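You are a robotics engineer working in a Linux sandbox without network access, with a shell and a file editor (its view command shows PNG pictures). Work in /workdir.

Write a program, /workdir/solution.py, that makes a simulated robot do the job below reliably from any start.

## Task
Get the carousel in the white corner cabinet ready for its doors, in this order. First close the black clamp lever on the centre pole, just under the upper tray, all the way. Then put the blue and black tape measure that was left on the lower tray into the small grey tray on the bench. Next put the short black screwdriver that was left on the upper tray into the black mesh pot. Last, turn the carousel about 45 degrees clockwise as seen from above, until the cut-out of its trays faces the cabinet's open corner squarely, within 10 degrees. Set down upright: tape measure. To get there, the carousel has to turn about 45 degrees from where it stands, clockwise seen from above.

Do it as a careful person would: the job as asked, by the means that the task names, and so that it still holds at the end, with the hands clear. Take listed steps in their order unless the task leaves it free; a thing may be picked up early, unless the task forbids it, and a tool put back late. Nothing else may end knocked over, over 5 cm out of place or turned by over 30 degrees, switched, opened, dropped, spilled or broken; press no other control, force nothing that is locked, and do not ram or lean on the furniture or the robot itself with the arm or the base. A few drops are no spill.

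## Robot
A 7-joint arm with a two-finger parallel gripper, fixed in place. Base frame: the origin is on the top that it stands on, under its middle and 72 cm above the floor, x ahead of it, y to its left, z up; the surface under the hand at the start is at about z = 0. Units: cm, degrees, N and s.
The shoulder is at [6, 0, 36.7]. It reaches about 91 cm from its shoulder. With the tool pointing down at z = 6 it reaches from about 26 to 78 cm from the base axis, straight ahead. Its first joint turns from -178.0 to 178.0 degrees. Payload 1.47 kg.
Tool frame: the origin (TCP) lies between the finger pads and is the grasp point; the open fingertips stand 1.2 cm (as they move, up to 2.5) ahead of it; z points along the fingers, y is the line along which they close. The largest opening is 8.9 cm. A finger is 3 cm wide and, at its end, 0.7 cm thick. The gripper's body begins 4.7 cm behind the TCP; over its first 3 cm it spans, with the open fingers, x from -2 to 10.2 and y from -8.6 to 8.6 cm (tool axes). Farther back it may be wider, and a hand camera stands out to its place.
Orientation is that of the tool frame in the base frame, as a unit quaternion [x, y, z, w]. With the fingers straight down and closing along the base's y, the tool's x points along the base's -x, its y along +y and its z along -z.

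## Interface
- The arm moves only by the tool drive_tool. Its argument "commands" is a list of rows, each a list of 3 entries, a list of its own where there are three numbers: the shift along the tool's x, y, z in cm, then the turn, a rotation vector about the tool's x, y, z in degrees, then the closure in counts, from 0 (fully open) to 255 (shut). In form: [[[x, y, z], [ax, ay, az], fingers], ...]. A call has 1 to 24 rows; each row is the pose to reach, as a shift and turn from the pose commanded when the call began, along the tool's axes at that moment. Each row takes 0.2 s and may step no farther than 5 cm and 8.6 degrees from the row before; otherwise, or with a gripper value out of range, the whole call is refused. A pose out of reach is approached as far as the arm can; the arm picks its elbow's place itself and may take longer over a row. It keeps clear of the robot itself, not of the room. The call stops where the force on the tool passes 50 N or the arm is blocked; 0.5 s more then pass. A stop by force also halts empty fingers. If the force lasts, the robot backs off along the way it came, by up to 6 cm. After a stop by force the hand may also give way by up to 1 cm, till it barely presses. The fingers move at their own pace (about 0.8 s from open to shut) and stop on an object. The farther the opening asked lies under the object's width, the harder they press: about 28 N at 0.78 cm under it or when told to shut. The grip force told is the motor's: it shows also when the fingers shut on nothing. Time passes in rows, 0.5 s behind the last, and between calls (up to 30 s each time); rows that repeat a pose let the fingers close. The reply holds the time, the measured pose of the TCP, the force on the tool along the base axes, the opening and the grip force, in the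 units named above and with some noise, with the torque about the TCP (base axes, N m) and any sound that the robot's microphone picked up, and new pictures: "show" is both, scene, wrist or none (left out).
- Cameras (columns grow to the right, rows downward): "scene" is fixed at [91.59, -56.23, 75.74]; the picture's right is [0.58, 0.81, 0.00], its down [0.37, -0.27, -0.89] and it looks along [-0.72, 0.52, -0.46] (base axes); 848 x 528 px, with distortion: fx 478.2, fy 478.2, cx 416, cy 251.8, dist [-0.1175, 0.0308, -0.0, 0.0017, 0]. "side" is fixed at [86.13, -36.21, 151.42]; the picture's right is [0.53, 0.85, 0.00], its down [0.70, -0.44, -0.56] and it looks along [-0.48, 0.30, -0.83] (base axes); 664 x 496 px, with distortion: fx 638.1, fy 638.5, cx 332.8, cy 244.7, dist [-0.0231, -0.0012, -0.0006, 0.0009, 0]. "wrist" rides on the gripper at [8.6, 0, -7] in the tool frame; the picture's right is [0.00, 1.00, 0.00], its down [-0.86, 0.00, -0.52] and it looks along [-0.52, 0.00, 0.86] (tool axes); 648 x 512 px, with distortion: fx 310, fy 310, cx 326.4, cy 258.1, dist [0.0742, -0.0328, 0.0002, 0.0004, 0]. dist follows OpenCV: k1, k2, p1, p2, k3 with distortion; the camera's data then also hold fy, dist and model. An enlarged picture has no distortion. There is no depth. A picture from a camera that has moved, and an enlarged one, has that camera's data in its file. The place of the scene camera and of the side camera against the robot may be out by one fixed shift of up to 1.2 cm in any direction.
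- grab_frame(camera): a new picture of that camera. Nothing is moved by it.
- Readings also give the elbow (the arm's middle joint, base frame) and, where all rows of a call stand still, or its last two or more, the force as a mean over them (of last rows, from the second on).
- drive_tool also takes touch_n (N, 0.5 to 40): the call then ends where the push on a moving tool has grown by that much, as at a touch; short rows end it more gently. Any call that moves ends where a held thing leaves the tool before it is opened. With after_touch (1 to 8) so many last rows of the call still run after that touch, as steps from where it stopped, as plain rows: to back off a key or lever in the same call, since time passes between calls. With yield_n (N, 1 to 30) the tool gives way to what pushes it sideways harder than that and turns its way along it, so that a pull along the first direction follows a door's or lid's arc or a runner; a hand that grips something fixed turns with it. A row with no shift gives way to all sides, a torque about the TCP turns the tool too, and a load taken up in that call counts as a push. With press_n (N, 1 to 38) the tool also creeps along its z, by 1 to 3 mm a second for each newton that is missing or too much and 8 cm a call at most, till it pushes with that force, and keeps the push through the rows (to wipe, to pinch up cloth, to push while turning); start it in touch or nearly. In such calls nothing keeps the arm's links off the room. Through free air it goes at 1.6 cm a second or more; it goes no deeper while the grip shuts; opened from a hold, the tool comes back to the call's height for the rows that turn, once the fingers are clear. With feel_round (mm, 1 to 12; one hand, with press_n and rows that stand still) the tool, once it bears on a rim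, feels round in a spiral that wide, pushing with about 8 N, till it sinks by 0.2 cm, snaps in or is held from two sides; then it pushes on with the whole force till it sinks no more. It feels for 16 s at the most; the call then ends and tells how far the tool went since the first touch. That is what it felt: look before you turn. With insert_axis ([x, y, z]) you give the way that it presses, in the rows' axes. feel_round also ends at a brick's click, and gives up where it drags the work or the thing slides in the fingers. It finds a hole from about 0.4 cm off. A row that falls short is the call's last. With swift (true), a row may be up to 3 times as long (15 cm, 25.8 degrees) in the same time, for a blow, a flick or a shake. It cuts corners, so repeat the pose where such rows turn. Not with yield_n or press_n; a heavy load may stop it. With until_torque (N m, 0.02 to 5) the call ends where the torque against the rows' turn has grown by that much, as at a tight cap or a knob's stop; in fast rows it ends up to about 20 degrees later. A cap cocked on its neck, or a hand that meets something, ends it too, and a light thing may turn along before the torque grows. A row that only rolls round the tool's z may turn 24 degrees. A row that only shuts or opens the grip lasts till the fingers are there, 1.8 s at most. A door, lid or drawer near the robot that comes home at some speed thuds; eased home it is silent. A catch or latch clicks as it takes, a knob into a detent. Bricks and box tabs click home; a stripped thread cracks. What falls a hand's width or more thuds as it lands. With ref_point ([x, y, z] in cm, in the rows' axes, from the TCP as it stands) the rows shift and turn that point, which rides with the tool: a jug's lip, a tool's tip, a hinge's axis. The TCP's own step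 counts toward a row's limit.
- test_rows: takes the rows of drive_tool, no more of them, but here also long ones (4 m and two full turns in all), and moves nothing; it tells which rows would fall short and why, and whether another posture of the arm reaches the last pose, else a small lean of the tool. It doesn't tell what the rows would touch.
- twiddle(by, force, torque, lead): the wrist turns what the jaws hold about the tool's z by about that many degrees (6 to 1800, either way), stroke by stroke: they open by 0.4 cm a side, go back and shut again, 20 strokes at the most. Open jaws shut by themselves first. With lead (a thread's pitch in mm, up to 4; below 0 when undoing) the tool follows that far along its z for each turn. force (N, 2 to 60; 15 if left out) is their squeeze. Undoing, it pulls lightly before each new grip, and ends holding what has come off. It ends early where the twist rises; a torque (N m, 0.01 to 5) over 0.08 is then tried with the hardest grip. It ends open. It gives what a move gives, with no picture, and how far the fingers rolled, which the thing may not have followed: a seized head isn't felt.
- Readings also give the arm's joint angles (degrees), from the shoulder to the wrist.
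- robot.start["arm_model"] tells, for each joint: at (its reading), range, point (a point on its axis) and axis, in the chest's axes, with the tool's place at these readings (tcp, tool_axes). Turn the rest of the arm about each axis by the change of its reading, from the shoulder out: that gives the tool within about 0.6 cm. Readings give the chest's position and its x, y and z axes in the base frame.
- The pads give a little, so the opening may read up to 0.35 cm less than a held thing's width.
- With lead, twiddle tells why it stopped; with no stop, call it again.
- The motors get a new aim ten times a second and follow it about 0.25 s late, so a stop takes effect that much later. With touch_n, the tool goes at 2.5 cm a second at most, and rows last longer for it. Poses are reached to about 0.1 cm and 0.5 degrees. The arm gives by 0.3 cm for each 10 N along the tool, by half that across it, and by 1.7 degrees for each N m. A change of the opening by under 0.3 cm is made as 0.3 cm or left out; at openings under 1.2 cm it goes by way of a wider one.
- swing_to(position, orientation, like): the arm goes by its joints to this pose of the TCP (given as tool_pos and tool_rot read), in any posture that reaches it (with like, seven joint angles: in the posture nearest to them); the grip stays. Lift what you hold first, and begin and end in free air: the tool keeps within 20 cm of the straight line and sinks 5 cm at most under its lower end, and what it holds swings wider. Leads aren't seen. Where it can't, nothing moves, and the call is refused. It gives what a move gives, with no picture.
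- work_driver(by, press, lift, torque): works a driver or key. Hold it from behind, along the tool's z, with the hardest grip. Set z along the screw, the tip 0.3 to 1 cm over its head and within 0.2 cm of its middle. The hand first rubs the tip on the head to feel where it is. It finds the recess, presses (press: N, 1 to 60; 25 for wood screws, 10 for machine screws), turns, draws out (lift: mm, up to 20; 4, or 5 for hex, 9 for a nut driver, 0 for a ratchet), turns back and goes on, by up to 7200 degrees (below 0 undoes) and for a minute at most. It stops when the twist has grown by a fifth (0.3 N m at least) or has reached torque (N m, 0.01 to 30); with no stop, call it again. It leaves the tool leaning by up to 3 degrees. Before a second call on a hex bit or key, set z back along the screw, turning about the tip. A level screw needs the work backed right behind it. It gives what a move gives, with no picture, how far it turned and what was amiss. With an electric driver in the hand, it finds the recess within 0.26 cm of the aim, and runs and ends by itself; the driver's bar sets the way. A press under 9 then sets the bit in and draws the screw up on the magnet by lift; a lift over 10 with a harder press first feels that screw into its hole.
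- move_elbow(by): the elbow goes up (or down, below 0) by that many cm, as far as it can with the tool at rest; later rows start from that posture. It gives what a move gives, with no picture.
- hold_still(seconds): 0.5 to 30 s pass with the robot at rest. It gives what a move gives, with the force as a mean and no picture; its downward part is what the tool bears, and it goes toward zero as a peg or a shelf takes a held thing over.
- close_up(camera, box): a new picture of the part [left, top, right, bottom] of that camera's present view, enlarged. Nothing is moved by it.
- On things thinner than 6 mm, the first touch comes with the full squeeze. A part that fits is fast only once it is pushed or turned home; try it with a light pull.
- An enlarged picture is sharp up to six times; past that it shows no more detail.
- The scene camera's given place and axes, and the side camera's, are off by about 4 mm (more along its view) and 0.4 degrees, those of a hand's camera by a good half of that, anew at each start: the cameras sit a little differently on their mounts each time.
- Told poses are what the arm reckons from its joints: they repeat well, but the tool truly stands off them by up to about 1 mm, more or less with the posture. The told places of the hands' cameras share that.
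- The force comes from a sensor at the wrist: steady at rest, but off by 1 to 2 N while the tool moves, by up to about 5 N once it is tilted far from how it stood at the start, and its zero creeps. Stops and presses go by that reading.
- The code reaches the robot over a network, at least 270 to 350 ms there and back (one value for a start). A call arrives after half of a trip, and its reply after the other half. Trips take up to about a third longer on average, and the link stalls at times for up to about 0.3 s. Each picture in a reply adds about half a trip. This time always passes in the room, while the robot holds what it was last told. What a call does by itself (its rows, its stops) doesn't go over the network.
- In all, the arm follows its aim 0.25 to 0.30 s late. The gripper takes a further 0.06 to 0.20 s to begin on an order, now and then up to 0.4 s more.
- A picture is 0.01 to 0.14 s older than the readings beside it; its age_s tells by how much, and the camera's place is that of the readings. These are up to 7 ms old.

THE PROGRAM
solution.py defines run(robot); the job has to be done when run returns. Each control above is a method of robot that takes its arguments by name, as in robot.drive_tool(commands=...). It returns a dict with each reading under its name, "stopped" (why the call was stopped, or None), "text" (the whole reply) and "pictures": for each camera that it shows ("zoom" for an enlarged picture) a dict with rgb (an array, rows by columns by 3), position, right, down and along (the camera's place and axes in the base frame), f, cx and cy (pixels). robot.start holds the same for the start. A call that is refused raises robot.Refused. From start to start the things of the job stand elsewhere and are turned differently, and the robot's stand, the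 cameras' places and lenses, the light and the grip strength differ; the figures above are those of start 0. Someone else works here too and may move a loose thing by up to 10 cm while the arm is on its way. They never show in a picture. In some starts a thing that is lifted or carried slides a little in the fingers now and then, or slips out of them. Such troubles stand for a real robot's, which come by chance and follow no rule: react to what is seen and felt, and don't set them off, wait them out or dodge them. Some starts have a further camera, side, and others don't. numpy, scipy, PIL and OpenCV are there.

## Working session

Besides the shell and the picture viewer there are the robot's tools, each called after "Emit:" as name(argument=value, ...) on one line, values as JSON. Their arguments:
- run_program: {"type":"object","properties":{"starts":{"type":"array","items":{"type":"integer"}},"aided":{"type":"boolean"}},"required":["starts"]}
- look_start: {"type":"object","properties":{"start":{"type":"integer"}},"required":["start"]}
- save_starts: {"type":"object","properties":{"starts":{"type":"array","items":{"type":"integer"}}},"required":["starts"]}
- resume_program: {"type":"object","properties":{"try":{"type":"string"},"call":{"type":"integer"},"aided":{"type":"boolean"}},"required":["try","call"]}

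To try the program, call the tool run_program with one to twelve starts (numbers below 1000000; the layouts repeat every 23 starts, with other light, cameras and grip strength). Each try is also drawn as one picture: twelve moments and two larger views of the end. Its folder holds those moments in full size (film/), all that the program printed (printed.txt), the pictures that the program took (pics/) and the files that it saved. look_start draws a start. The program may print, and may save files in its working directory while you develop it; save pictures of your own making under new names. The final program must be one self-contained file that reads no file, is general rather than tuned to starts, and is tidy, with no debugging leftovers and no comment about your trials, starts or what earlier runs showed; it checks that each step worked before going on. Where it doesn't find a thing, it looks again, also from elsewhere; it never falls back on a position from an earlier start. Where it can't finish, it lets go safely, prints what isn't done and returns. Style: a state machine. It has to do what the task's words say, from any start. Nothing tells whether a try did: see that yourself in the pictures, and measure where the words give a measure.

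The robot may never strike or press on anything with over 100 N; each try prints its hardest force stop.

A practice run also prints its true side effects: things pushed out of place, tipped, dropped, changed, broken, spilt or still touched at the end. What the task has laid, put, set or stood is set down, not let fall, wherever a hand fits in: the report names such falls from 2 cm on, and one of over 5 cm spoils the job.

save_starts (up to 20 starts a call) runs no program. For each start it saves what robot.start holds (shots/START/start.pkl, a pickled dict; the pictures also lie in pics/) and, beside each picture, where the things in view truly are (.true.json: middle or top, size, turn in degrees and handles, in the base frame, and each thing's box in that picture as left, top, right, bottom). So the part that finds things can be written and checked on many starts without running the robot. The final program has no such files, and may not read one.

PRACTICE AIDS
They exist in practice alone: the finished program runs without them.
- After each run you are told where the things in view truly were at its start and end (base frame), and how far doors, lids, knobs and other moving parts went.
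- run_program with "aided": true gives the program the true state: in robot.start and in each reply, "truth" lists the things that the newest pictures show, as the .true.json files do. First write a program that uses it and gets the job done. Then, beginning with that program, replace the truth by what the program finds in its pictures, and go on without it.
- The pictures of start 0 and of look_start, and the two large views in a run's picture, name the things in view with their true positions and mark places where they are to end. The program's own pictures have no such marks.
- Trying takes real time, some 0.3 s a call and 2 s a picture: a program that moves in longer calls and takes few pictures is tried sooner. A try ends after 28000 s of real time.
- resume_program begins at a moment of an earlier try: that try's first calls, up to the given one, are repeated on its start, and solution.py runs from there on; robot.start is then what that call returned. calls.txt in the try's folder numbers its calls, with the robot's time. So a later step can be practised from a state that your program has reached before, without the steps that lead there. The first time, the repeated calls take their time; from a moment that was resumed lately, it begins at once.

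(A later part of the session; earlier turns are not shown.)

```bash
cd /workdir; ls; wc -l src/*.py; ls dev; ls runs | tail -30
```

```text
__pycache__
dev
m.png
m0.png
m1.png
m2.png
m3.png
m7.png
m_003_start4.png
m_003_start5.png
m_side.png
m_wrist.png
pics
runs
shots
solution.py
src
start0
summ.py
  122 src/a_geom.py
  127 src/b_shapes.py
  395 src/c_plan.py
  429 src/d_vision.py
  138 src/e_motion.py
  217 src/f_work.py
  221 src/g_eyes.py
  229 src/h_job.py
 1878 total
aid.py
aid0.py
dbg.py
drop.py
e1.py
e2.py
e3.py
e4.py
e5.py
e6.py
e7.py
e8.py
e9.py
ed.py
fake.py
g1.py
g10.py
g11.py
g12.py
g13.py
g14.py
g15.py
g2.py
g3.py
g4.py
g5.py
g6.py
g7.py
g8.py
g9.py
kin.py
lay.py
lib.py
log.pkl
m1.py
m2.py
m3.py
mk.sh
mk0.sh
mounts.pkl
moves.pkl
paths.pkl
plot.py
probe.py
run.py
rundrop.py
s1.py
s2.py
s3.py
s4.py
s5.py
s6.py
src_016
src_017
src_021
sw.pkl
t1.py
trays.pkl
u.py
v1.py
v10.py
v11.py
v12.py
v13.py
v14.py
v15.py
v16.py
v17.py
v18.py
v19.py
v2.py
v20.py
v21.py
v22.py
v23.py
v24.py
v25.py
v26.py
v27.py
v28.py
v29.py
v3.py
v4.py
v5.py
v6.py
v7.py
v8.py
v9.py
w1.py
w10.py
w2.py
w3.py
w4.py
w5.py
w6.py
w7.py
w8.py
w9.py
020_start12
020_start14
020_start3
020_start4
021_start32
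021_start34
021_start39
021_start40
021_start42
021_start43
021_start44
021_start45
022_start46
022_start47
022_start48
022_start49
022_start50
022_start51
022_start52
022_start53
022_start54
022_start55
023_start56
023_start57
023_start58
023_start59
023_start60
023_start61
023_start62
023_start63
```

```bash
cd /workdir; cat src/a_geom.py src/b_shapes.py
```

```text
"""Get the corner cabinet's carousel ready for its doors.

A state machine closes the clamp lever, moves the tape measure to the grey tray and the
screwdriver to the mesh pot, and turns the carousel square. The program knows the shapes of
the things and of the arm; where they are it finds in its pictures. Units: cm, degrees, N.
"""
import itertools
from collections import Counter, namedtuple

import cv2
import numpy as np
from scipy.optimize import least_squares, minimize
from scipy.spatial.transform import Rotation

X, Y, Z = np.eye(3)


# ---------------------------------------------------------------- geometry

def unit(v):
    v = np.asarray(v, float)
    return v / np.linalg.norm(v, axis=-1, keepdims=True)


def rot(axis, degrees):
    """Rotation matrix about an axis, or a stack of them for an array of angles."""
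    x, y, z = unit(axis)
    k = np.array([[0, -z, y], [z, 0, -x], [-y, x, 0]])
    a = np.radians(degrees)[..., None, None]
    return np.eye(3) + np.sin(a) * k + (1 - np.cos(a)) * (k @ k)


def heading(degrees):
    a = np.radians(degrees)
    return np.stack([np.cos(a), np.sin(a), np.zeros_like(a)], -1)


def bearing(v):
    return np.degrees(np.arctan2(v[1], v[0]))


def wrap(degrees, period=360):
    return (degrees + period / 2) % period - period / 2


def frame(origin, axes=np.eye(3)):
    pose = np.eye(4)
    pose[:3, :3], pose[:3, 3] = axes, origin
    return pose


def flat_frame(x, y, yaw, z=0.0):
    return frame([x, y, z], rot(Z, yaw))


def tool_frame(tcp, along, closing):
    """Tool pose whose fingers point along one direction and close along another."""
    z = unit(along)
    y = unit(closing - z * (closing @ z))
    return frame(tcp, np.column_stack([np.cross(y, z), y, z]))


def shifted(pose, by):
    return frame(pose[:3, 3] + by, pose[:3, :3])


def backed_off(pose, by):
    return shifted(pose, -by * pose[:3, 2])


def to_base(pose, points):
    return np.asarray(points, float) @ pose[:3, :3].T + pose[:3, 3]


def to_local(pose, points):
    return (np.asarray(points, float) - pose[:3, 3]) @ pose[:3, :3]


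def offset(a, b):
    """Shift and rotation vector that lead from pose a to pose b, in a's axes."""
    step = np.linalg.inv(a) @ b
    return step[:3, 3], Rotation.from_matrix(step[:3, :3]).as_rotvec(degrees=True)


def alike(a, b):
    shift, spin = offset(a, b)
    return np.linalg.norm(shift) < 1.5 and np.linalg.norm(spin) < 12


def between(a, b, step=1.5, turn=5.0):
    """Poses along the straight way from a to b, without a."""
    shift, spin = offset(a, b)
    n = int(np.ceil(max(np.linalg.norm(shift) / step, np.linalg.norm(spin) / turn, 1)))
    return [a @ frame(shift * t, Rotation.from_rotvec(spin * t, degrees=True).as_matrix())
            for t in np.arange(1, n + 1) / n]


def arc(radius, first, last, count, z=0.0):
    return radius * heading(np.linspace(first, last, count)) + z * Z


def beyond(*excess):
    """Signed distance to a solid from the amounts by which each of its sides is passed."""
    outside = np.sqrt(sum(np.maximum(e, 0) ** 2 for e in excess))
    return outside + np.minimum(np.maximum.reduce(excess), 0)


def box_distance(p, low, high):
    return beyond(*[np.maximum(low[i] - p[..., i], p[..., i] - high[i]) for i in range(3)])


def post_distance(p, x, y, radius, low, high):
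    return beyond(np.hypot(p[..., 0] - x, p[..., 1] - y) - radius,
                  np.maximum(low - p[..., 2], p[..., 2] - high))


def rod_distance(p, a, b, radius):
    a, b = np.asarray(a, float), np.asarray(b, float)
    t = np.clip((p - a) @ (b - a) / ((b - a) @ (b - a)), 0, 1)
    return np.linalg.norm(p - a - t[..., None] * (b - a), axis=-1) - radius


# ---------------------------------------------------------------- shapes
# Cabinet frame: origin on the bench under the pole, x out through the open corner.
# Carousel frame: the same origin, x through the middle of the trays' cut-out.

LOWER_TRAY, UPPER_TRAY = 9.4, 40.9
TRAY_DEPTH, TRAY_LIP = 2.3, 1.2
RAIL_RADIUS, RAIL_HEIGHT, RAIL_EDGE = 40.25, 4.3, 7.8
RIB_RADII, RIB_END = np.arange(9.0, 37.1, 3.5), 49.7
POLE_RADIUS, TURN_TO_MAKE = 1.25, 45.0
PANEL_INNER, PANEL_OUTER, PANEL_FRONT, PANEL_BACK, PANEL_TOP = 42.1, 44.0, 9.5, -46.8, 85.5
LEVER_BEARING, LEVER_PIVOT, LEVER_TRAVEL = -93.0, np.array([7.4, 34.6]), 70.0
LEVER_SPINE = np.array([[7.6, 34.6], [8.1, 31.3], [10.3, 28.2], [13.9, 26.9]])
BIN_HALF, BIN_HEIGHT, BIN_FLOOR = np.array([5.2, 7.2]), 4.6, 0.3
POT_RADIUS, POT_HEIGHT, POT_FLOOR = 4.0, 9.8, 0.6
STAND_TOP = 10.0
STAND_LOW, STAND_HIGH, MAST = (-14, -13.2, 0), (14, 21.2, STAND_TOP), (-9.5, 16.5)

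# Along the bench's edges, from the pole: its front edge, and room kept for the doors and tools.
BENCH_EDGE, DOOR_TOP, CLUTTER_TOP = 77.2, 5.8, 6.5
BENCH = (-50, -50, 0), (BENCH_EDGE, 150, 0)
LEVELS = UPPER_TRAY, STAND_TOP, LOWER_TRAY, DOOR_TOP, 0.0
DOOR_SIDES, DOOR_ENDS = ((-16.4, 14.3), (19.5, 49.8)), (55.8, 130.0)
BENCH_CLUTTER = [((-17, 55, 0), (50.5, 137, DOOR_TOP)), ((26, 55, 0), (34, 62, 11)), ((-1, 55, 0), (7, 62, 11)),
                 ((39, 21, 0), (47, 49, 5.5)), ((-60, 44, 0), (-17, 140, 10))]


def rail_outline():
    """The rail round a carousel tray, in the carousel frame."""
    edge = [(2.7, 2.7), (4.2, 2.3), (7.5, 2.6), (20, RAIL_EDGE), (35, RAIL_EDGE), (37.3, 7.1), (39.2, 5.2)]
    half = np.column_stack([edge, np.zeros(len(edge))]) @ rot(Z, -45).T
    half = np.vstack([half, arc(RAIL_RADIUS, -41.7, -180, 56)])
    return np.vstack([half, half[-2:0:-1] * [1, -1, 1]])


def rail_distance_map(reach=60, cell=0.1):
    size = int(2 * reach / cell) + 1
    inside = np.zeros((size, size), np.uint8)
    cv2.fillPoly(inside, [np.round((rail_outline()[:, :2] + reach) / cell).astype(np.int32)], 1)
    table = cell * (cv2.distanceTransform(1 - inside, cv2.DIST_L2, 5)
                    - cv2.distanceTransform(inside, cv2.DIST_L2, 5))

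    def look_up(p):
        i = np.clip((p[..., :2] + reach) / cell + 0.5, 0, size - 1).astype(int)
        return table[i[..., 1], i[..., 0]]
    return look_up


outside_rail = rail_distance_map()


def lever_points(points, opening):
    """Points (radius, height) of the open lever at another opening, in the carousel frame."""
    a = np.radians(LEVER_TRAVEL - opening)
    turn = np.array([[np.cos(a), np.sin(a)], [-np.sin(a), np.cos(a)]])
    r, z = np.moveaxis((np.asarray(points) - LEVER_PIVOT) @ turn.T + LEVER_PIVOT, -1, 0)
    return r[..., None] * heading(LEVER_BEARING) + z[..., None] * Z


def tape_distance(p):
    face = np.where(p[..., 2] > 0, np.hypot(p[..., 0], p[..., 2]) - 3.6,
                    beyond(np.abs(p[..., 0]) - 3.6, -3.35 - p[..., 2]))
    return beyond(face, np.abs(p[..., 1]) - 1.75)


def driver_distance(p):
    return np.minimum(rod_distance(p, (-3.0, 0, 0), (-1.0, 0, 0), 1.8), rod_distance(p, (0, 0, 0), (4.4, 0, 0), 0.3))


def pot_distance(p):
    return beyond(np.abs(np.hypot(p[..., 0], p[..., 1]) - POT_RADIUS) - 0.2, p[..., 2] - POT_HEIGHT)


def bin_distance(p):
    flare = 0.1 * np.clip(BIN_HEIGHT - p[..., 2], 0, BIN_HEIGHT)
    wall = beyond(np.abs(p[..., 0]) - BIN_HALF[0] + flare, np.abs(p[..., 1]) - BIN_HALF[1] + flare)
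    return beyond(np.abs(wall) - 0.15, p[..., 2] - BIN_HEIGHT)


SOLIDS = {"tape": tape_distance, "driver": driver_distance, "pot": pot_distance, "bin": bin_distance}
TAPE_HALF_HEIGHT, DRIVER_TIP, HANDLE_WIDTH = 3.35, 4.8, 3.5
# How the tape measure can rest, with the height of its middle: upright, on either side, on its back or its front.
TAPE_STANCES = [(np.eye(3), TAPE_HALF_HEIGHT), (rot(X, 90), 1.8), (rot(X, -90), 1.8), (rot(Y, -98), 3.55), (rot(Y, 90), 3.5)]
DRIVER_REST = frame(1.33 * Z, rot(Y, 6.6))
LOAD_BALLS = {
    "tape": np.array([(x, 0, z, 1.6) for x in (-2, 0, 2) for z in (-1.75, 0)] + [(-1, 0, 1.6, 1.6), (1.2, 0, 1.6, 1.7)]
                     + [(x, y, -3.05, 0.3) for x in (-3.3, 3.3) for y in (-1.25, 1.25)]),
    "driver": np.array([(-3.0, 0, 0, 1.8), (-2, 0, 0, 1.7), (-0.7, 0, 0, 1.4), (1.6, 0, 0, 0.3), (3, 0, 0, 0.3),
                        (4.5, 0, 0, 0.3)])}


# Balls that cover the arm's links, with all joints at zero: link, x, y, z, radius.
LINK_BALLS = np.array([
    (0, 6, 0, 14, 5.0), (0, 6, 0, 19, 4.8), (0, 6, 0, 24, 4.8), (0, 6, 0, 29, 4.9),
    (0, 6, -1, 36, 5.1), (0, 6, 3, 36.7, 5.0),
    (1, 6, 7.3, 36.7, 5.4), (1, 6, 7.3, 42, 5.3), (1, 6, 7.3, 47, 5.2), (1, 6, 0, 47, 4.9),
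    (1, 6, 0, 52, 4.6), (1, 6, 0, 56, 4.5),
    (2, 6.8, 0, 60, 4.5), (2, 9, 1, 63.5, 4.5), (2, 11.25, 1.5, 66, 4.8), (2, 11.25, -3, 66, 4.4),
    (3, 11.25, -7.3, 66, 4.7), (3, 7.4, -7.2, 70, 4.2), (3, 3.5, -6.6, 74, 4.6), (3, 3.5, -3, 74, 4.3),
    (3, 3.5, 0.3, 74, 4.6), (3, 3.5, 0, 79, 4.4), (3, 3.5, 0, 83, 4.4),
    (4, 3.5, -0.5, 86.5, 4.4), (4, 3.5, -4.5, 90.5, 3.9), (4, 3.5, -6.6, 95, 3.7),
    (4, 3.5, -6.2, 100.25, 4.4), (4, 3.5, -2.5, 100.25, 4.1),
    (5, 3.5, 0.3, 100.25, 4.3), (5, -0.4, 0, 100.6, 4.1), (5, -4.2, 0, 100.3, 4.4), (5, -3.6, 0, 104.5, 4.2)])

# Balls that cover the gripper's body and what is mounted on it, in the tool frame.
BODY_BALLS = np.array(
    [(0, 0, -16.5, 4.0), (0, -4.4, -16.5, 1.4), (-4.2, 0, -8.8, 1.9), (-4.2, 0, -10.8, 1.9),
     (9.3, 0, -8.2, 2.4), (6.2, 0, -10.6, 1.3)]
    + [(0, y, -13, 3.8) for y in (-1.2, 1.2)] + [(0, y, -9.7, 3.2) for y in (-2.1, 2.1)]
    + [(x, y, -6.3, 1.9) for x in (-0.9, 0.9) for y in (-3.5, -1.2, 1.2, 3.5)])
FULL_OPENING = 8.89


def finger_reach(opening):
    """How far the fingertips stand ahead of the TCP."""
    return np.interp(opening, [0, 3.7, 6.0, 7.5, FULL_OPENING], [2.5, 2.4, 2.1, 1.7, 1.2])


def finger_balls(opening):
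    half, tip = opening / 2, finger_reach(opening)
    knee = [np.interp(opening, [0, 3.7, FULL_OPENING], v) for v in ([4.3, 6.0, 7.8], [-4.4, -5.0, -6.8])]
    balls = [(x, half + 0.33, tip - back, 0.4) for x in (-1.25, 1.25) for back in (0.35, 1.5, 2.6, 3.7)]
    balls += [(0, half + 0.33, tip - 0.35, 0.4), (0, half + 0.6, tip - 1.4, 0.8), (0, half + 0.6, tip - 2.9, 0.8)]
    balls += [(x, half + 0.9, tip - 4.6, 0.9) for x in (-0.7, 0.7)]
    balls += [(0, half + 2.4, tip - 6.0, 1.2), (0, *knee, 1.2)]
    return np.vstack([balls, np.array(balls) * [1, -1, 1, 1]])
```

```bash
cd /workdir; cat src/c_plan.py
```

```text
# ---------------------------------------------------------------- planning

class Room:
    """What the arm has to keep clear of. Things are named so that a step can leave some out."""

    def __init__(self):
        self.cabinet = None
        self.turn = 0.0
        self.lever_opening = LEVER_TRAVEL
        self.things = {}

    @property
    def carousel(self):
        return self.cabinet @ flat_frame(0, 0, self.turn)

    def over_bench(self, points):
        """How far points lie inside the bench's front edge."""
        return BENCH_EDGE - to_local(self.cabinet, points) @ heading(-45)

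    def has_surface(self, level, points):
        """Whether there is something to rest on at this level, above or below the points."""
        if level in (LOWER_TRAY, UPPER_TRAY):
            return outside_rail(to_local(self.carousel, points)) < 0
        if level == STAND_TOP:
            return box_distance(points * [1, 1, 0], STAND_LOW, STAND_HIGH) <= 0
        along = to_local(self.cabinet, points * [1, 1, 0]) @ rot(Z, -45)
        if level == DOOR_TOP:
            return box_distance(along, *BENCH_CLUTTER[0]) <= 0
        return box_distance(along, *BENCH) <= 0

    def level_under(self, point):
        """Height of the surface at or under a point; that of the bench where there is none."""
        return next((level for level in LEVELS if level < point[2] + 0.5 and self.has_surface(level, point)), 0.0)

    def distance(self, points, without=()):
        c = to_local(self.cabinet, points)
        mirrored = np.stack([c[..., 0], np.abs(c[..., 1]), c[..., 2]], -1) @ rot(Z, -45)
        bench = c @ rot(Z, -45)
        parts = [
            c[..., 2],
            box_distance(points, STAND_LOW, STAND_HIGH),
            post_distance(points, *MAST, 3.0, 0, 92),
            post_distance(points, MAST[0] + 4, MAST[1] - 1, 8.0, 76, 92),
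            box_distance(mirrored, (PANEL_BACK, PANEL_INNER, 0), (PANEL_FRONT, PANEL_OUTER, PANEL_TOP)),
            box_distance(mirrored, (PANEL_BACK, -3, 82), (PANEL_FRONT, PANEL_OUTER, PANEL_TOP)),
            box_distance(mirrored, (PANEL_BACK, -3, 0), (PANEL_FRONT, PANEL_OUTER, 2.5)),
            post_distance(c, 0, 0, 27, 77.5, PANEL_TOP),
            post_distance(c, 0, 0, 3.2, 70, PANEL_TOP)]
        parts += [box_distance(bench, low, high) for low, high in BENCH_CLUTTER]
        if "hub" not in without:
            parts += [post_distance(c, 0, 0, POLE_RADIUS + 0.1, 0, PANEL_TOP),
                      post_distance(c, 0, 0, 3.6, 29, 39), post_distance(c, 0, 0, 6.0, 32, 39),
                      post_distance(c, 0, 0, 8.6, 34, 39)]
        t = to_local(self.carousel, points)
        out, z = outside_rail(t), t[..., 2]
        for level in (LOWER_TRAY, UPPER_TRAY):
            parts += [beyond(out - TRAY_LIP, np.maximum(level - TRAY_DEPTH - z, z - level)),
                      beyond(np.abs(out), np.maximum(level - z, z - level - RAIL_HEIGHT)) - 0.35]
        if "lever" not in without:
            spine = lever_points(LEVER_SPINE, self.lever_opening)
            parts += [rod_distance(t, a, b, 1.0) for a, b in zip(spine, spine[1:])]
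        parts += [SOLIDS[name](to_local(pose, points)) for name, pose in self.things.items() if name not in without]
        return np.minimum.reduce(parts)


class Arm:
    """Kinematics, from the robot's own arm model. All methods take stacks of postures."""

    def __init__(self, start):
        model = start["arm_model"]
        points, axes = np.array(model["point"], float), unit(model["axis"])
        tcp, tool = np.array(model["tcp"], float), np.array(model["tool_axes"], float).T
        for i in range(7):
            back = rot(axes[i], -model["at"][i])
            points[i + 1:] = (points[i + 1:] - points[i]) @ back.T + points[i]
            axes[i + 1:] = axes[i + 1:] @ back.T
            tcp, tool = back @ (tcp - points[i]) + points[i], back @ tool
        chest = np.array(start["chest position"], float)
        self.points, self.axes = points + chest, axes
        self.tool = frame(tcp + chest, Rotation.from_matrix(tool).as_matrix())
        self.low, self.high = np.array(model["range"], float).T + [[4], [-4]]

    def links(self, q):
        q = np.atleast_2d(q)
        joints = np.tile(np.eye(4), (7, len(q), 1, 1))
        for i in range(7):
            turn = rot(self.axes[i], q[:, i])
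            joints[i, :, :3, :3], joints[i, :, :3, 3] = turn, self.points[i] - turn @ self.points[i]
            if i:
                joints[i] = joints[i - 1] @ joints[i]
        return joints

    def pose(self, q):
        return self.links(q)[6] @ self.tool

    def elbow_rise(self, links):
        """How far the elbow stands above the mean height of shoulder and wrist."""
        shoulder, elbow, wrist = (links[i, :, 2, :3] @ self.points[i] + links[i, :, 2, 3] for i in (0, 3, 6))
        return elbow - (shoulder + wrist) / 2

    def jacobian(self, links):
        """For each joint, the tool's shift and (weighted) turn per radian."""
        tcp = (links[6] @ self.tool)[:, None, :3, 3]
        axes = np.einsum("knij,kj->nki", links[..., :3, :3], self.axes)
        at = np.einsum("knij,kj->nki", links[..., :3, :3], self.points) + links[..., :3, 3].transpose(1, 0, 2)
        return np.concatenate([np.cross(axes, tcp - at), 25 * axes], 2)

    def self_motion(self, q):
        """The way in which the joints can move while the tool stands still."""
        return np.linalg.svd(self.jacobian(self.links(q)))[0][:, :, 6]

    def reach(self, poses, seeds, rounds=40):
        """Postures near the seeds that reach the poses, and which of them do."""
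        q = np.array(np.atleast_2d(seeds), float)
        poses = np.broadcast_to(poses, (len(q), 4, 4))
        left = np.arange(len(q))
        for _ in range(rounds):
            links = self.links(q[left])
            tool, goal, jacobian = links[6] @ self.tool, poses[left], self.jacobian(links)
            spin = Rotation.from_matrix(goal[:, :3, :3] @ tool[:, :3, :3].transpose(0, 2, 1)).as_rotvec()
            error = np.hstack([goal[:, :3, 3] - tool[:, :3, 3], 25 * spin])
            size = np.linalg.norm(error, axis=1)
            normal = jacobian.transpose(0, 2, 1) @ jacobian + (0.5 + size)[:, None, None] * np.eye(6)
            step = np.degrees(jacobian @ np.linalg.solve(normal, error[..., None]))[..., 0]
            step *= np.minimum(1, 30 / (np.abs(step).max(1, keepdims=True) + 1e-9))
            q[left] = np.clip(q[left] + step, self.low, self.high)
            left = left[size > 0.03]
            if not len(left):
                break
        reached = np.ones(len(q), bool)
        reached[left] = False
        return q, reached


class Planner:
    """Finds postures and joint paths that keep the arm, the hand and its load in free air."""

    ARM_MARGIN, BODY_MARGIN, ELBOW_RISE, SAG = 1.5, 0.5, 3.5, 2.2
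    JOINT_WEIGHT = np.array([1.2, 1.2, 1.0, 1.0, 0.6, 0.6, 0.3])

    def __init__(self, arm, room):
        self.arm, self.room = arm, room
        self.random = np.random.default_rng(0)
        self.link = LINK_BALLS[:, 0].astype(int)
        z = LINK_BALLS[:, 3]
        self.folding = np.nonzero((self.link[:, None] <= 1) & (z[None] > 78) & (z[None] - z[:, None] > 33))

    def hand_balls(self, opening, load):
        body = BODY_BALLS + [0, 0, 0, self.BODY_MARGIN]
        return np.vstack([body, finger_balls(opening)] + ([] if load is None else [load]))

    def hand_gaps(self, poses, opening, load=None, without=()):
        balls, poses = self.hand_balls(opening, load), np.asarray(poses)
        points = balls[:, :3] @ poses[..., :3, :3].swapaxes(-1, -2) + poses[..., None, :3, 3]
        return self.room.distance(points, without) - balls[:, 3]

    def link_points(self, links):
        own = links[self.link]
        return (np.einsum("knij,kj->kni", own[..., :3, :3], LINK_BALLS[:, 1:4]) + own[..., :3, 3]).swapaxes(0, 1)

    def apart(self, a, b):
        """How far the arm's links lie from each other in two postures."""
        return np.linalg.norm(np.subtract(*self.link_points(self.arm.links([a, b]))), axis=1).max()

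    def arm_gaps(self, links, opening, load=None):
        """Room left round the links, and between the robot's own parts."""
        points = self.link_points(links)
        radius, moving, inner = LINK_BALLS[:, 4], self.link > 0, self.link <= 3
        gaps = [self.room.distance(points[:, moving]) - radius[moving] - self.ARM_MARGIN]
        i, j = self.folding
        gaps.append(np.linalg.norm(points[:, i] - points[:, j], axis=-1) - radius[i] - radius[j] - 1.0)
        tool = links[6] @ self.arm.tool
        balls = self.hand_balls(opening, load)
        balls = balls[(balls[:, 3] > 0.7) & (balls[:, 2] > -12)]
        local = (points[:, inner] - tool[:, None, :3, 3]) @ tool[:, :3, :3]
        square = (local ** 2).sum(-1)[..., None] + (balls[:, :3] ** 2).sum(-1) - 2 * local @ balls[:, :3].T
        gaps.append((np.sqrt(np.maximum(square, 0)) - balls[:, 3]).min(-1) - radius[inner] - 1.5)
        return np.hstack(gaps)

    def elbow_gap(self, links):
        """A swing only ends with the elbow up."""
        return 2 * (self.arm.elbow_rise(links) - self.ELBOW_RISE)

    def gaps(self, q, opening, load=None):
        """The gaps of postures on the move, by kind. A load stays over the bench and has room to slide down."""
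        links = self.arm.links(q)
        tool, balls = links[6] @ self.arm.tool, self.hand_balls(opening, load)
        lowest = (tool[:, 2, :3] @ balls[:, :3].T + tool[:, 2, 3:] - balls[:, 3]).min(1, keepdims=True)
        gaps = [self.arm_gaps(links, opening, load), self.hand_gaps(tool, opening, load), lowest - CLUTTER_TOP,
                self.elbow_gap(links)[:, None]]
        if load is not None:
            sagged = load[:, :3] @ tool[:, :3, :3].swapaxes(1, 2) + tool[:, None, :3, 3] - self.SAG * Z
            gaps += [self.room.distance(sagged) - load[:, 3], self.room.over_bench(tool[:, None, :3, 3]) - 2]
        return gaps

    def hand_clearance(self, poses, opening, load=None, without=()):
        return self.hand_gaps(poses, opening, load, without).min(-1)

    def arm_clearance(self, q, opening, load=None):
        return self.arm_gaps(self.arm.links(q), opening, load).min(1)

    def effort(self, a, b):
        return np.linalg.norm((a - b) * self.JOINT_WEIGHT, axis=-1)

    def follow(self, q, courses, opening, load=None):
        """Drive postures along their courses as the arm would: first and last postures, and the least clearance."""
        passed, least = [], np.full(len(q), np.inf)
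        for poses in np.swapaxes(courses, 0, 1):
            after, reached = self.arm.reach(poses, q, 10)
            limits = np.minimum(after - self.arm.low, self.arm.high - after).min(1) / 2 - 0.5
            least = np.minimum.reduce([least, self.arm_clearance(after, opening, load), limits])
            least[~reached | (np.abs(after - q).max(1) > 30)] = -99
            passed.append(q := after)
        return passed[0], passed[-1], np.minimum(least, self.elbow_gap(self.arm.links(passed[0])))

    def ease(self, q, courses, opening, load):
        """Like follow, but where room is short the elbow is first moved to a better place."""
        first, last, room = self.follow(q, courses, opening, load)
        for step in (24, 24, 12, 6, 3):
            tight = np.nonzero((room < 2) & (room > -step / 2))[0]
            tight = tight[np.argsort(-room[tight])[:100]]
            if len(tight):
                move = step * self.arm.self_motion(first[tight])
                for seeds in (first[tight] + move, first[tight] - move):
                    tried = self.follow(seeds, courses[tight], opening, load)
                    better = tried[2] > room[tight]
                    for best, new in zip((first, last, room), tried):
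                        best[tight[better]] = new[better]
        return first, last, room

    def ranked(self, courses, merits, near, opening, load=None, least=0.0):
        """Ways to drive the courses (rows of tool poses), best first: course index, first and last posture."""
        courses, merits, ways = np.asarray(courses), np.asarray(merits), []
        order = np.argsort(-merits)
        for batch in np.split(order, range(32, len(order), 32))[:12] if len(order) else []:
            index = np.repeat(batch, max(24, 500 // len(batch)))
            q, good = self.postures(courses[index, 0], near)
            if good.any():
                first, last, room = self.ease(q[good], courses[index[good]], opening, load)
                worth = merits[index[good]] + 1.5 * np.minimum(room, 2) - self.effort(first, near) / 50
                ways += [way[1:] for way in zip(room, worth, index[good], first, last) if way[0] > least]
            if len({way[1] for way in ways}) >= 8:
                break
        distinct = []
        for _, i, first, last in sorted(ways, key=lambda way: -way[0]):
            if len(distinct) < 12 and all(i != j or self.effort(first, q) > 40 for j, q, _ in distinct):
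                distinct.append((i, first, last))
        return distinct

    def within_reach(self, poses, near, opening):
        """For each pose, whether the arm can stand there in free air."""
        q, good = self.postures(np.repeat(poses, 6, axis=0), near)
        good[good] = (self.arm_clearance(q[good], opening) > 0.5) & (self.elbow_gap(self.arm.links(q[good])) > 0)
        return good.reshape(-1, 6).any(1)

    def postures(self, poses, near):
        """A posture for each pose, from a random start or from one near a given posture, and which of them are sound."""
        wrist = poses[:, :3, 3] - 24 * poses[:, :3, 2] - self.arm.points[0]
        seeds = self.random.uniform([-80, -30, -110, 30, -170, -80, -170], [70, 100, 120, 160, 170, 150, 170],
                                    (len(poses), 7))
        seeds[:, 0] += bearing(wrist.T)
        seeds[::6] = near + self.random.normal(0, 1, seeds[::6].shape) * self.random.uniform(0, 25, (len(seeds[::6]), 1))
        q, good = self.arm.reach(poses, np.clip(seeds, self.arm.low, self.arm.high))
        return q, good & (np.abs(q[:, 0]) < 150) & (np.abs(q[:, 2]) < 150) & (q[:, 1] > -60) & (q[:, 3] > 22)


class PathSearch:
    """Looks for joint waypoints from a posture to any of some goals: first a free way, then a roomy one."""

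    LEAST, COMFORT, SPACING = 0.5, 3.0, 3.5

    def __init__(self, planner, start, goals, opening, load):
        self.effort, self.random, self.arm = planner.effort, planner.random, planner.arm
        self.weight = planner.JOINT_WEIGHT
        self.gaps = lambda q: np.hstack(planner.gaps(q, opening, load))
        self.least_gaps = lambda q: np.array([kind.min(1) for kind in planner.gaps(q, opening, load)])
        self.ends = np.array([start, *goals], float)
        self.spare = self.least_gaps(self.ends)[:, None] - 0.1

    def slack(self, q, margin):
        """Clearance beyond a margin. For each kind of gap, the margin tapers towards an end where that gap is tight."""
        needed = np.minimum(margin, (self.spare + 0.04 * self.effort(q[:, None], self.ends)).min(2))
        return (self.least_gaps(q) - needed).min(0)

    def line(self, a, b):
        return np.linspace(a, b, int(self.effort(a, b) / 1.2) + 3)[1:]

    def is_free(self, a, b, margin):
        line = self.line(a, b)
        return self.slack(line[::4], margin).min() >= 0 and self.slack(line, margin).min() >= 0

    def find(self, rounds):
        for goal in self.ends[1:5]:
            if self.is_free(self.ends[0], goal, self.COMFORT - 0.5):
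                return [self.ends[0], goal]
        way = self.connect(rounds)
        if way is None:
            return None
        way = self.straighten(way, np.full(len(way), self.LEAST))
        band = self.relax(way)
        if band is None:
            return way
        return self.straighten(band, np.minimum(0.8 * self.gaps(band).min(1), self.COMFORT - 0.6))

    def crawl(self, q, target, steps):
        """Go towards a target, sliding along what is in the way. Returns the postures passed."""
        passed = []
        for _ in range(steps):
            line = self.line(q, target)[:40]
            free = np.append(self.slack(line, self.LEAST) >= 0, False).argmin()
            if free > 2 or free == len(line):
                q = line[free - 1]
            else:
                towards = unit((target - q) * self.weight)
                moves = 3.0 * unit(towards + self.random.normal(0, 0.8, (30, 7))) / self.weight
                tries = np.clip(q + moves, self.arm.low, self.arm.high)
                slack = self.slack(np.vstack([tries, (q + tries) / 2]), self.LEAST).reshape(2, -1).min(0)
                gain = self.effort(q, target) - self.effort(tries, target)
                gain = np.where(slack >= 0, gain + 2 * np.minimum(slack, 0.8), -9)
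                if gain.max() < 0.8:
                    break
                q = tries[gain.argmax()]
            passed.append(q)
            if self.effort(q, target) < 1e-6:
                break
        return passed

    def connect(self, rounds):
        """Grow random trees from the start and from the goals until they meet."""
        nodes = [[self.ends[0]], list(self.ends[1:])]
        parents = [[None] * len(roots) for roots in nodes]

        def grow(side, target, steps):
            i = int(np.argmin(self.effort(np.array(nodes[side]), target)))
            for q in self.crawl(nodes[side][i], target, steps):
                nodes[side].append(q)
                parents[side].append(i)
                i = len(nodes[side]) - 1
            return i

        def branch(side, i):
            while i is not None:
                yield nodes[side][i]
                i = parents[side][i]

        for k in range(rounds):
            side, tips = k % 2, [0, 0]
            middle = self.ends[0] + self.random.uniform() * (self.random.choice(self.ends[1:]) - self.ends[0])
            target = middle + self.random.normal(0, self.random.uniform(0, 20 + k), 7)
            tips[side] = grow(side, np.clip(target, self.arm.low, self.arm.high), 10)
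            tips[1 - side] = grow(1 - side, nodes[side][tips[side]], 25)
            if self.effort(nodes[0][tips[0]], nodes[1][tips[1]]) < 1e-6:
                return list(branch(0, tips[0]))[::-1] + list(branch(1, tips[1]))[1:]
        return None

    def straighten(self, way, margins):
        """Leave out the waypoints that are not needed to keep the margins."""
        short, i = [way[0]], 0
        while i < len(way) - 1:
            for j in range(len(way) - 1, i, -1):
                line = self.line(way[i], way[j])
                needed = np.interp(np.linspace(i, j, len(line) + 1)[1:], np.arange(len(way)), margins)
                if j == i + 1 or all(self.slack(line[::n], needed[::n]).min() >= 0 for n in (6, 1)):
                    break
            short.append(way[j])
            i = j
        return short

    def relax(self, way):
        """Treat the way as an elastic band that obstacles push away; returns its roomiest free state."""
        probes = np.vstack([np.zeros(7), 0.3 * np.diag(1 / self.weight)])
        band, best, least_cost = np.array(way), None, np.inf
        for _ in range(45):
            along = np.append(0, np.cumsum(self.effort(band[1:], band[:-1])))
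            even = np.linspace(0, along[-1], int(along[-1] / self.SPACING) + 3)
            band = np.column_stack([np.interp(even, along, joint) for joint in band.T])
            room = self.gaps(band).min(1)
            cost = len(band) + (np.maximum(self.COMFORT - room, 0) ** 2).sum()
            if cost < least_cost and self.slack((band[1:] + band[:-1]) / 2, self.LEAST - 0.2).min() >= 0:
                best, least_cost = band.copy(), cost
            tension = np.clip(0.2 * room[1:-1, None] - 0.1, 0.02, 0.5)
            band[1:-1] += tension * (band[2:] + band[:-2] - 2 * band[1:-1])
            tight = 1 + np.nonzero(room[1:-1] < self.COMFORT)[0]
            if len(tight):
                gaps = self.gaps((band[tight, None] + probes).reshape(-1, 7)).reshape(len(tight), 8, -1)
                soft = -0.3 * np.log(np.exp(-gaps / 0.3).sum(-1))
                slope = (soft[:, 1:] - soft[:, :1]) / 0.3
                tangent = unit((band[tight + 1] - band[tight - 1]) * self.weight)
                slope -= tangent * (slope * tangent).sum(1, keepdims=True)
                push = np.clip(0.15 * (self.COMFORT - room[tight, None]), 0, 0.3)
                step = slope * push / ((slope ** 2).sum(1, keepdims=True) + 0.05) / self.weight
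                band[tight] = np.clip(band[tight] + step, self.arm.low, self.arm.high)
        return best
```

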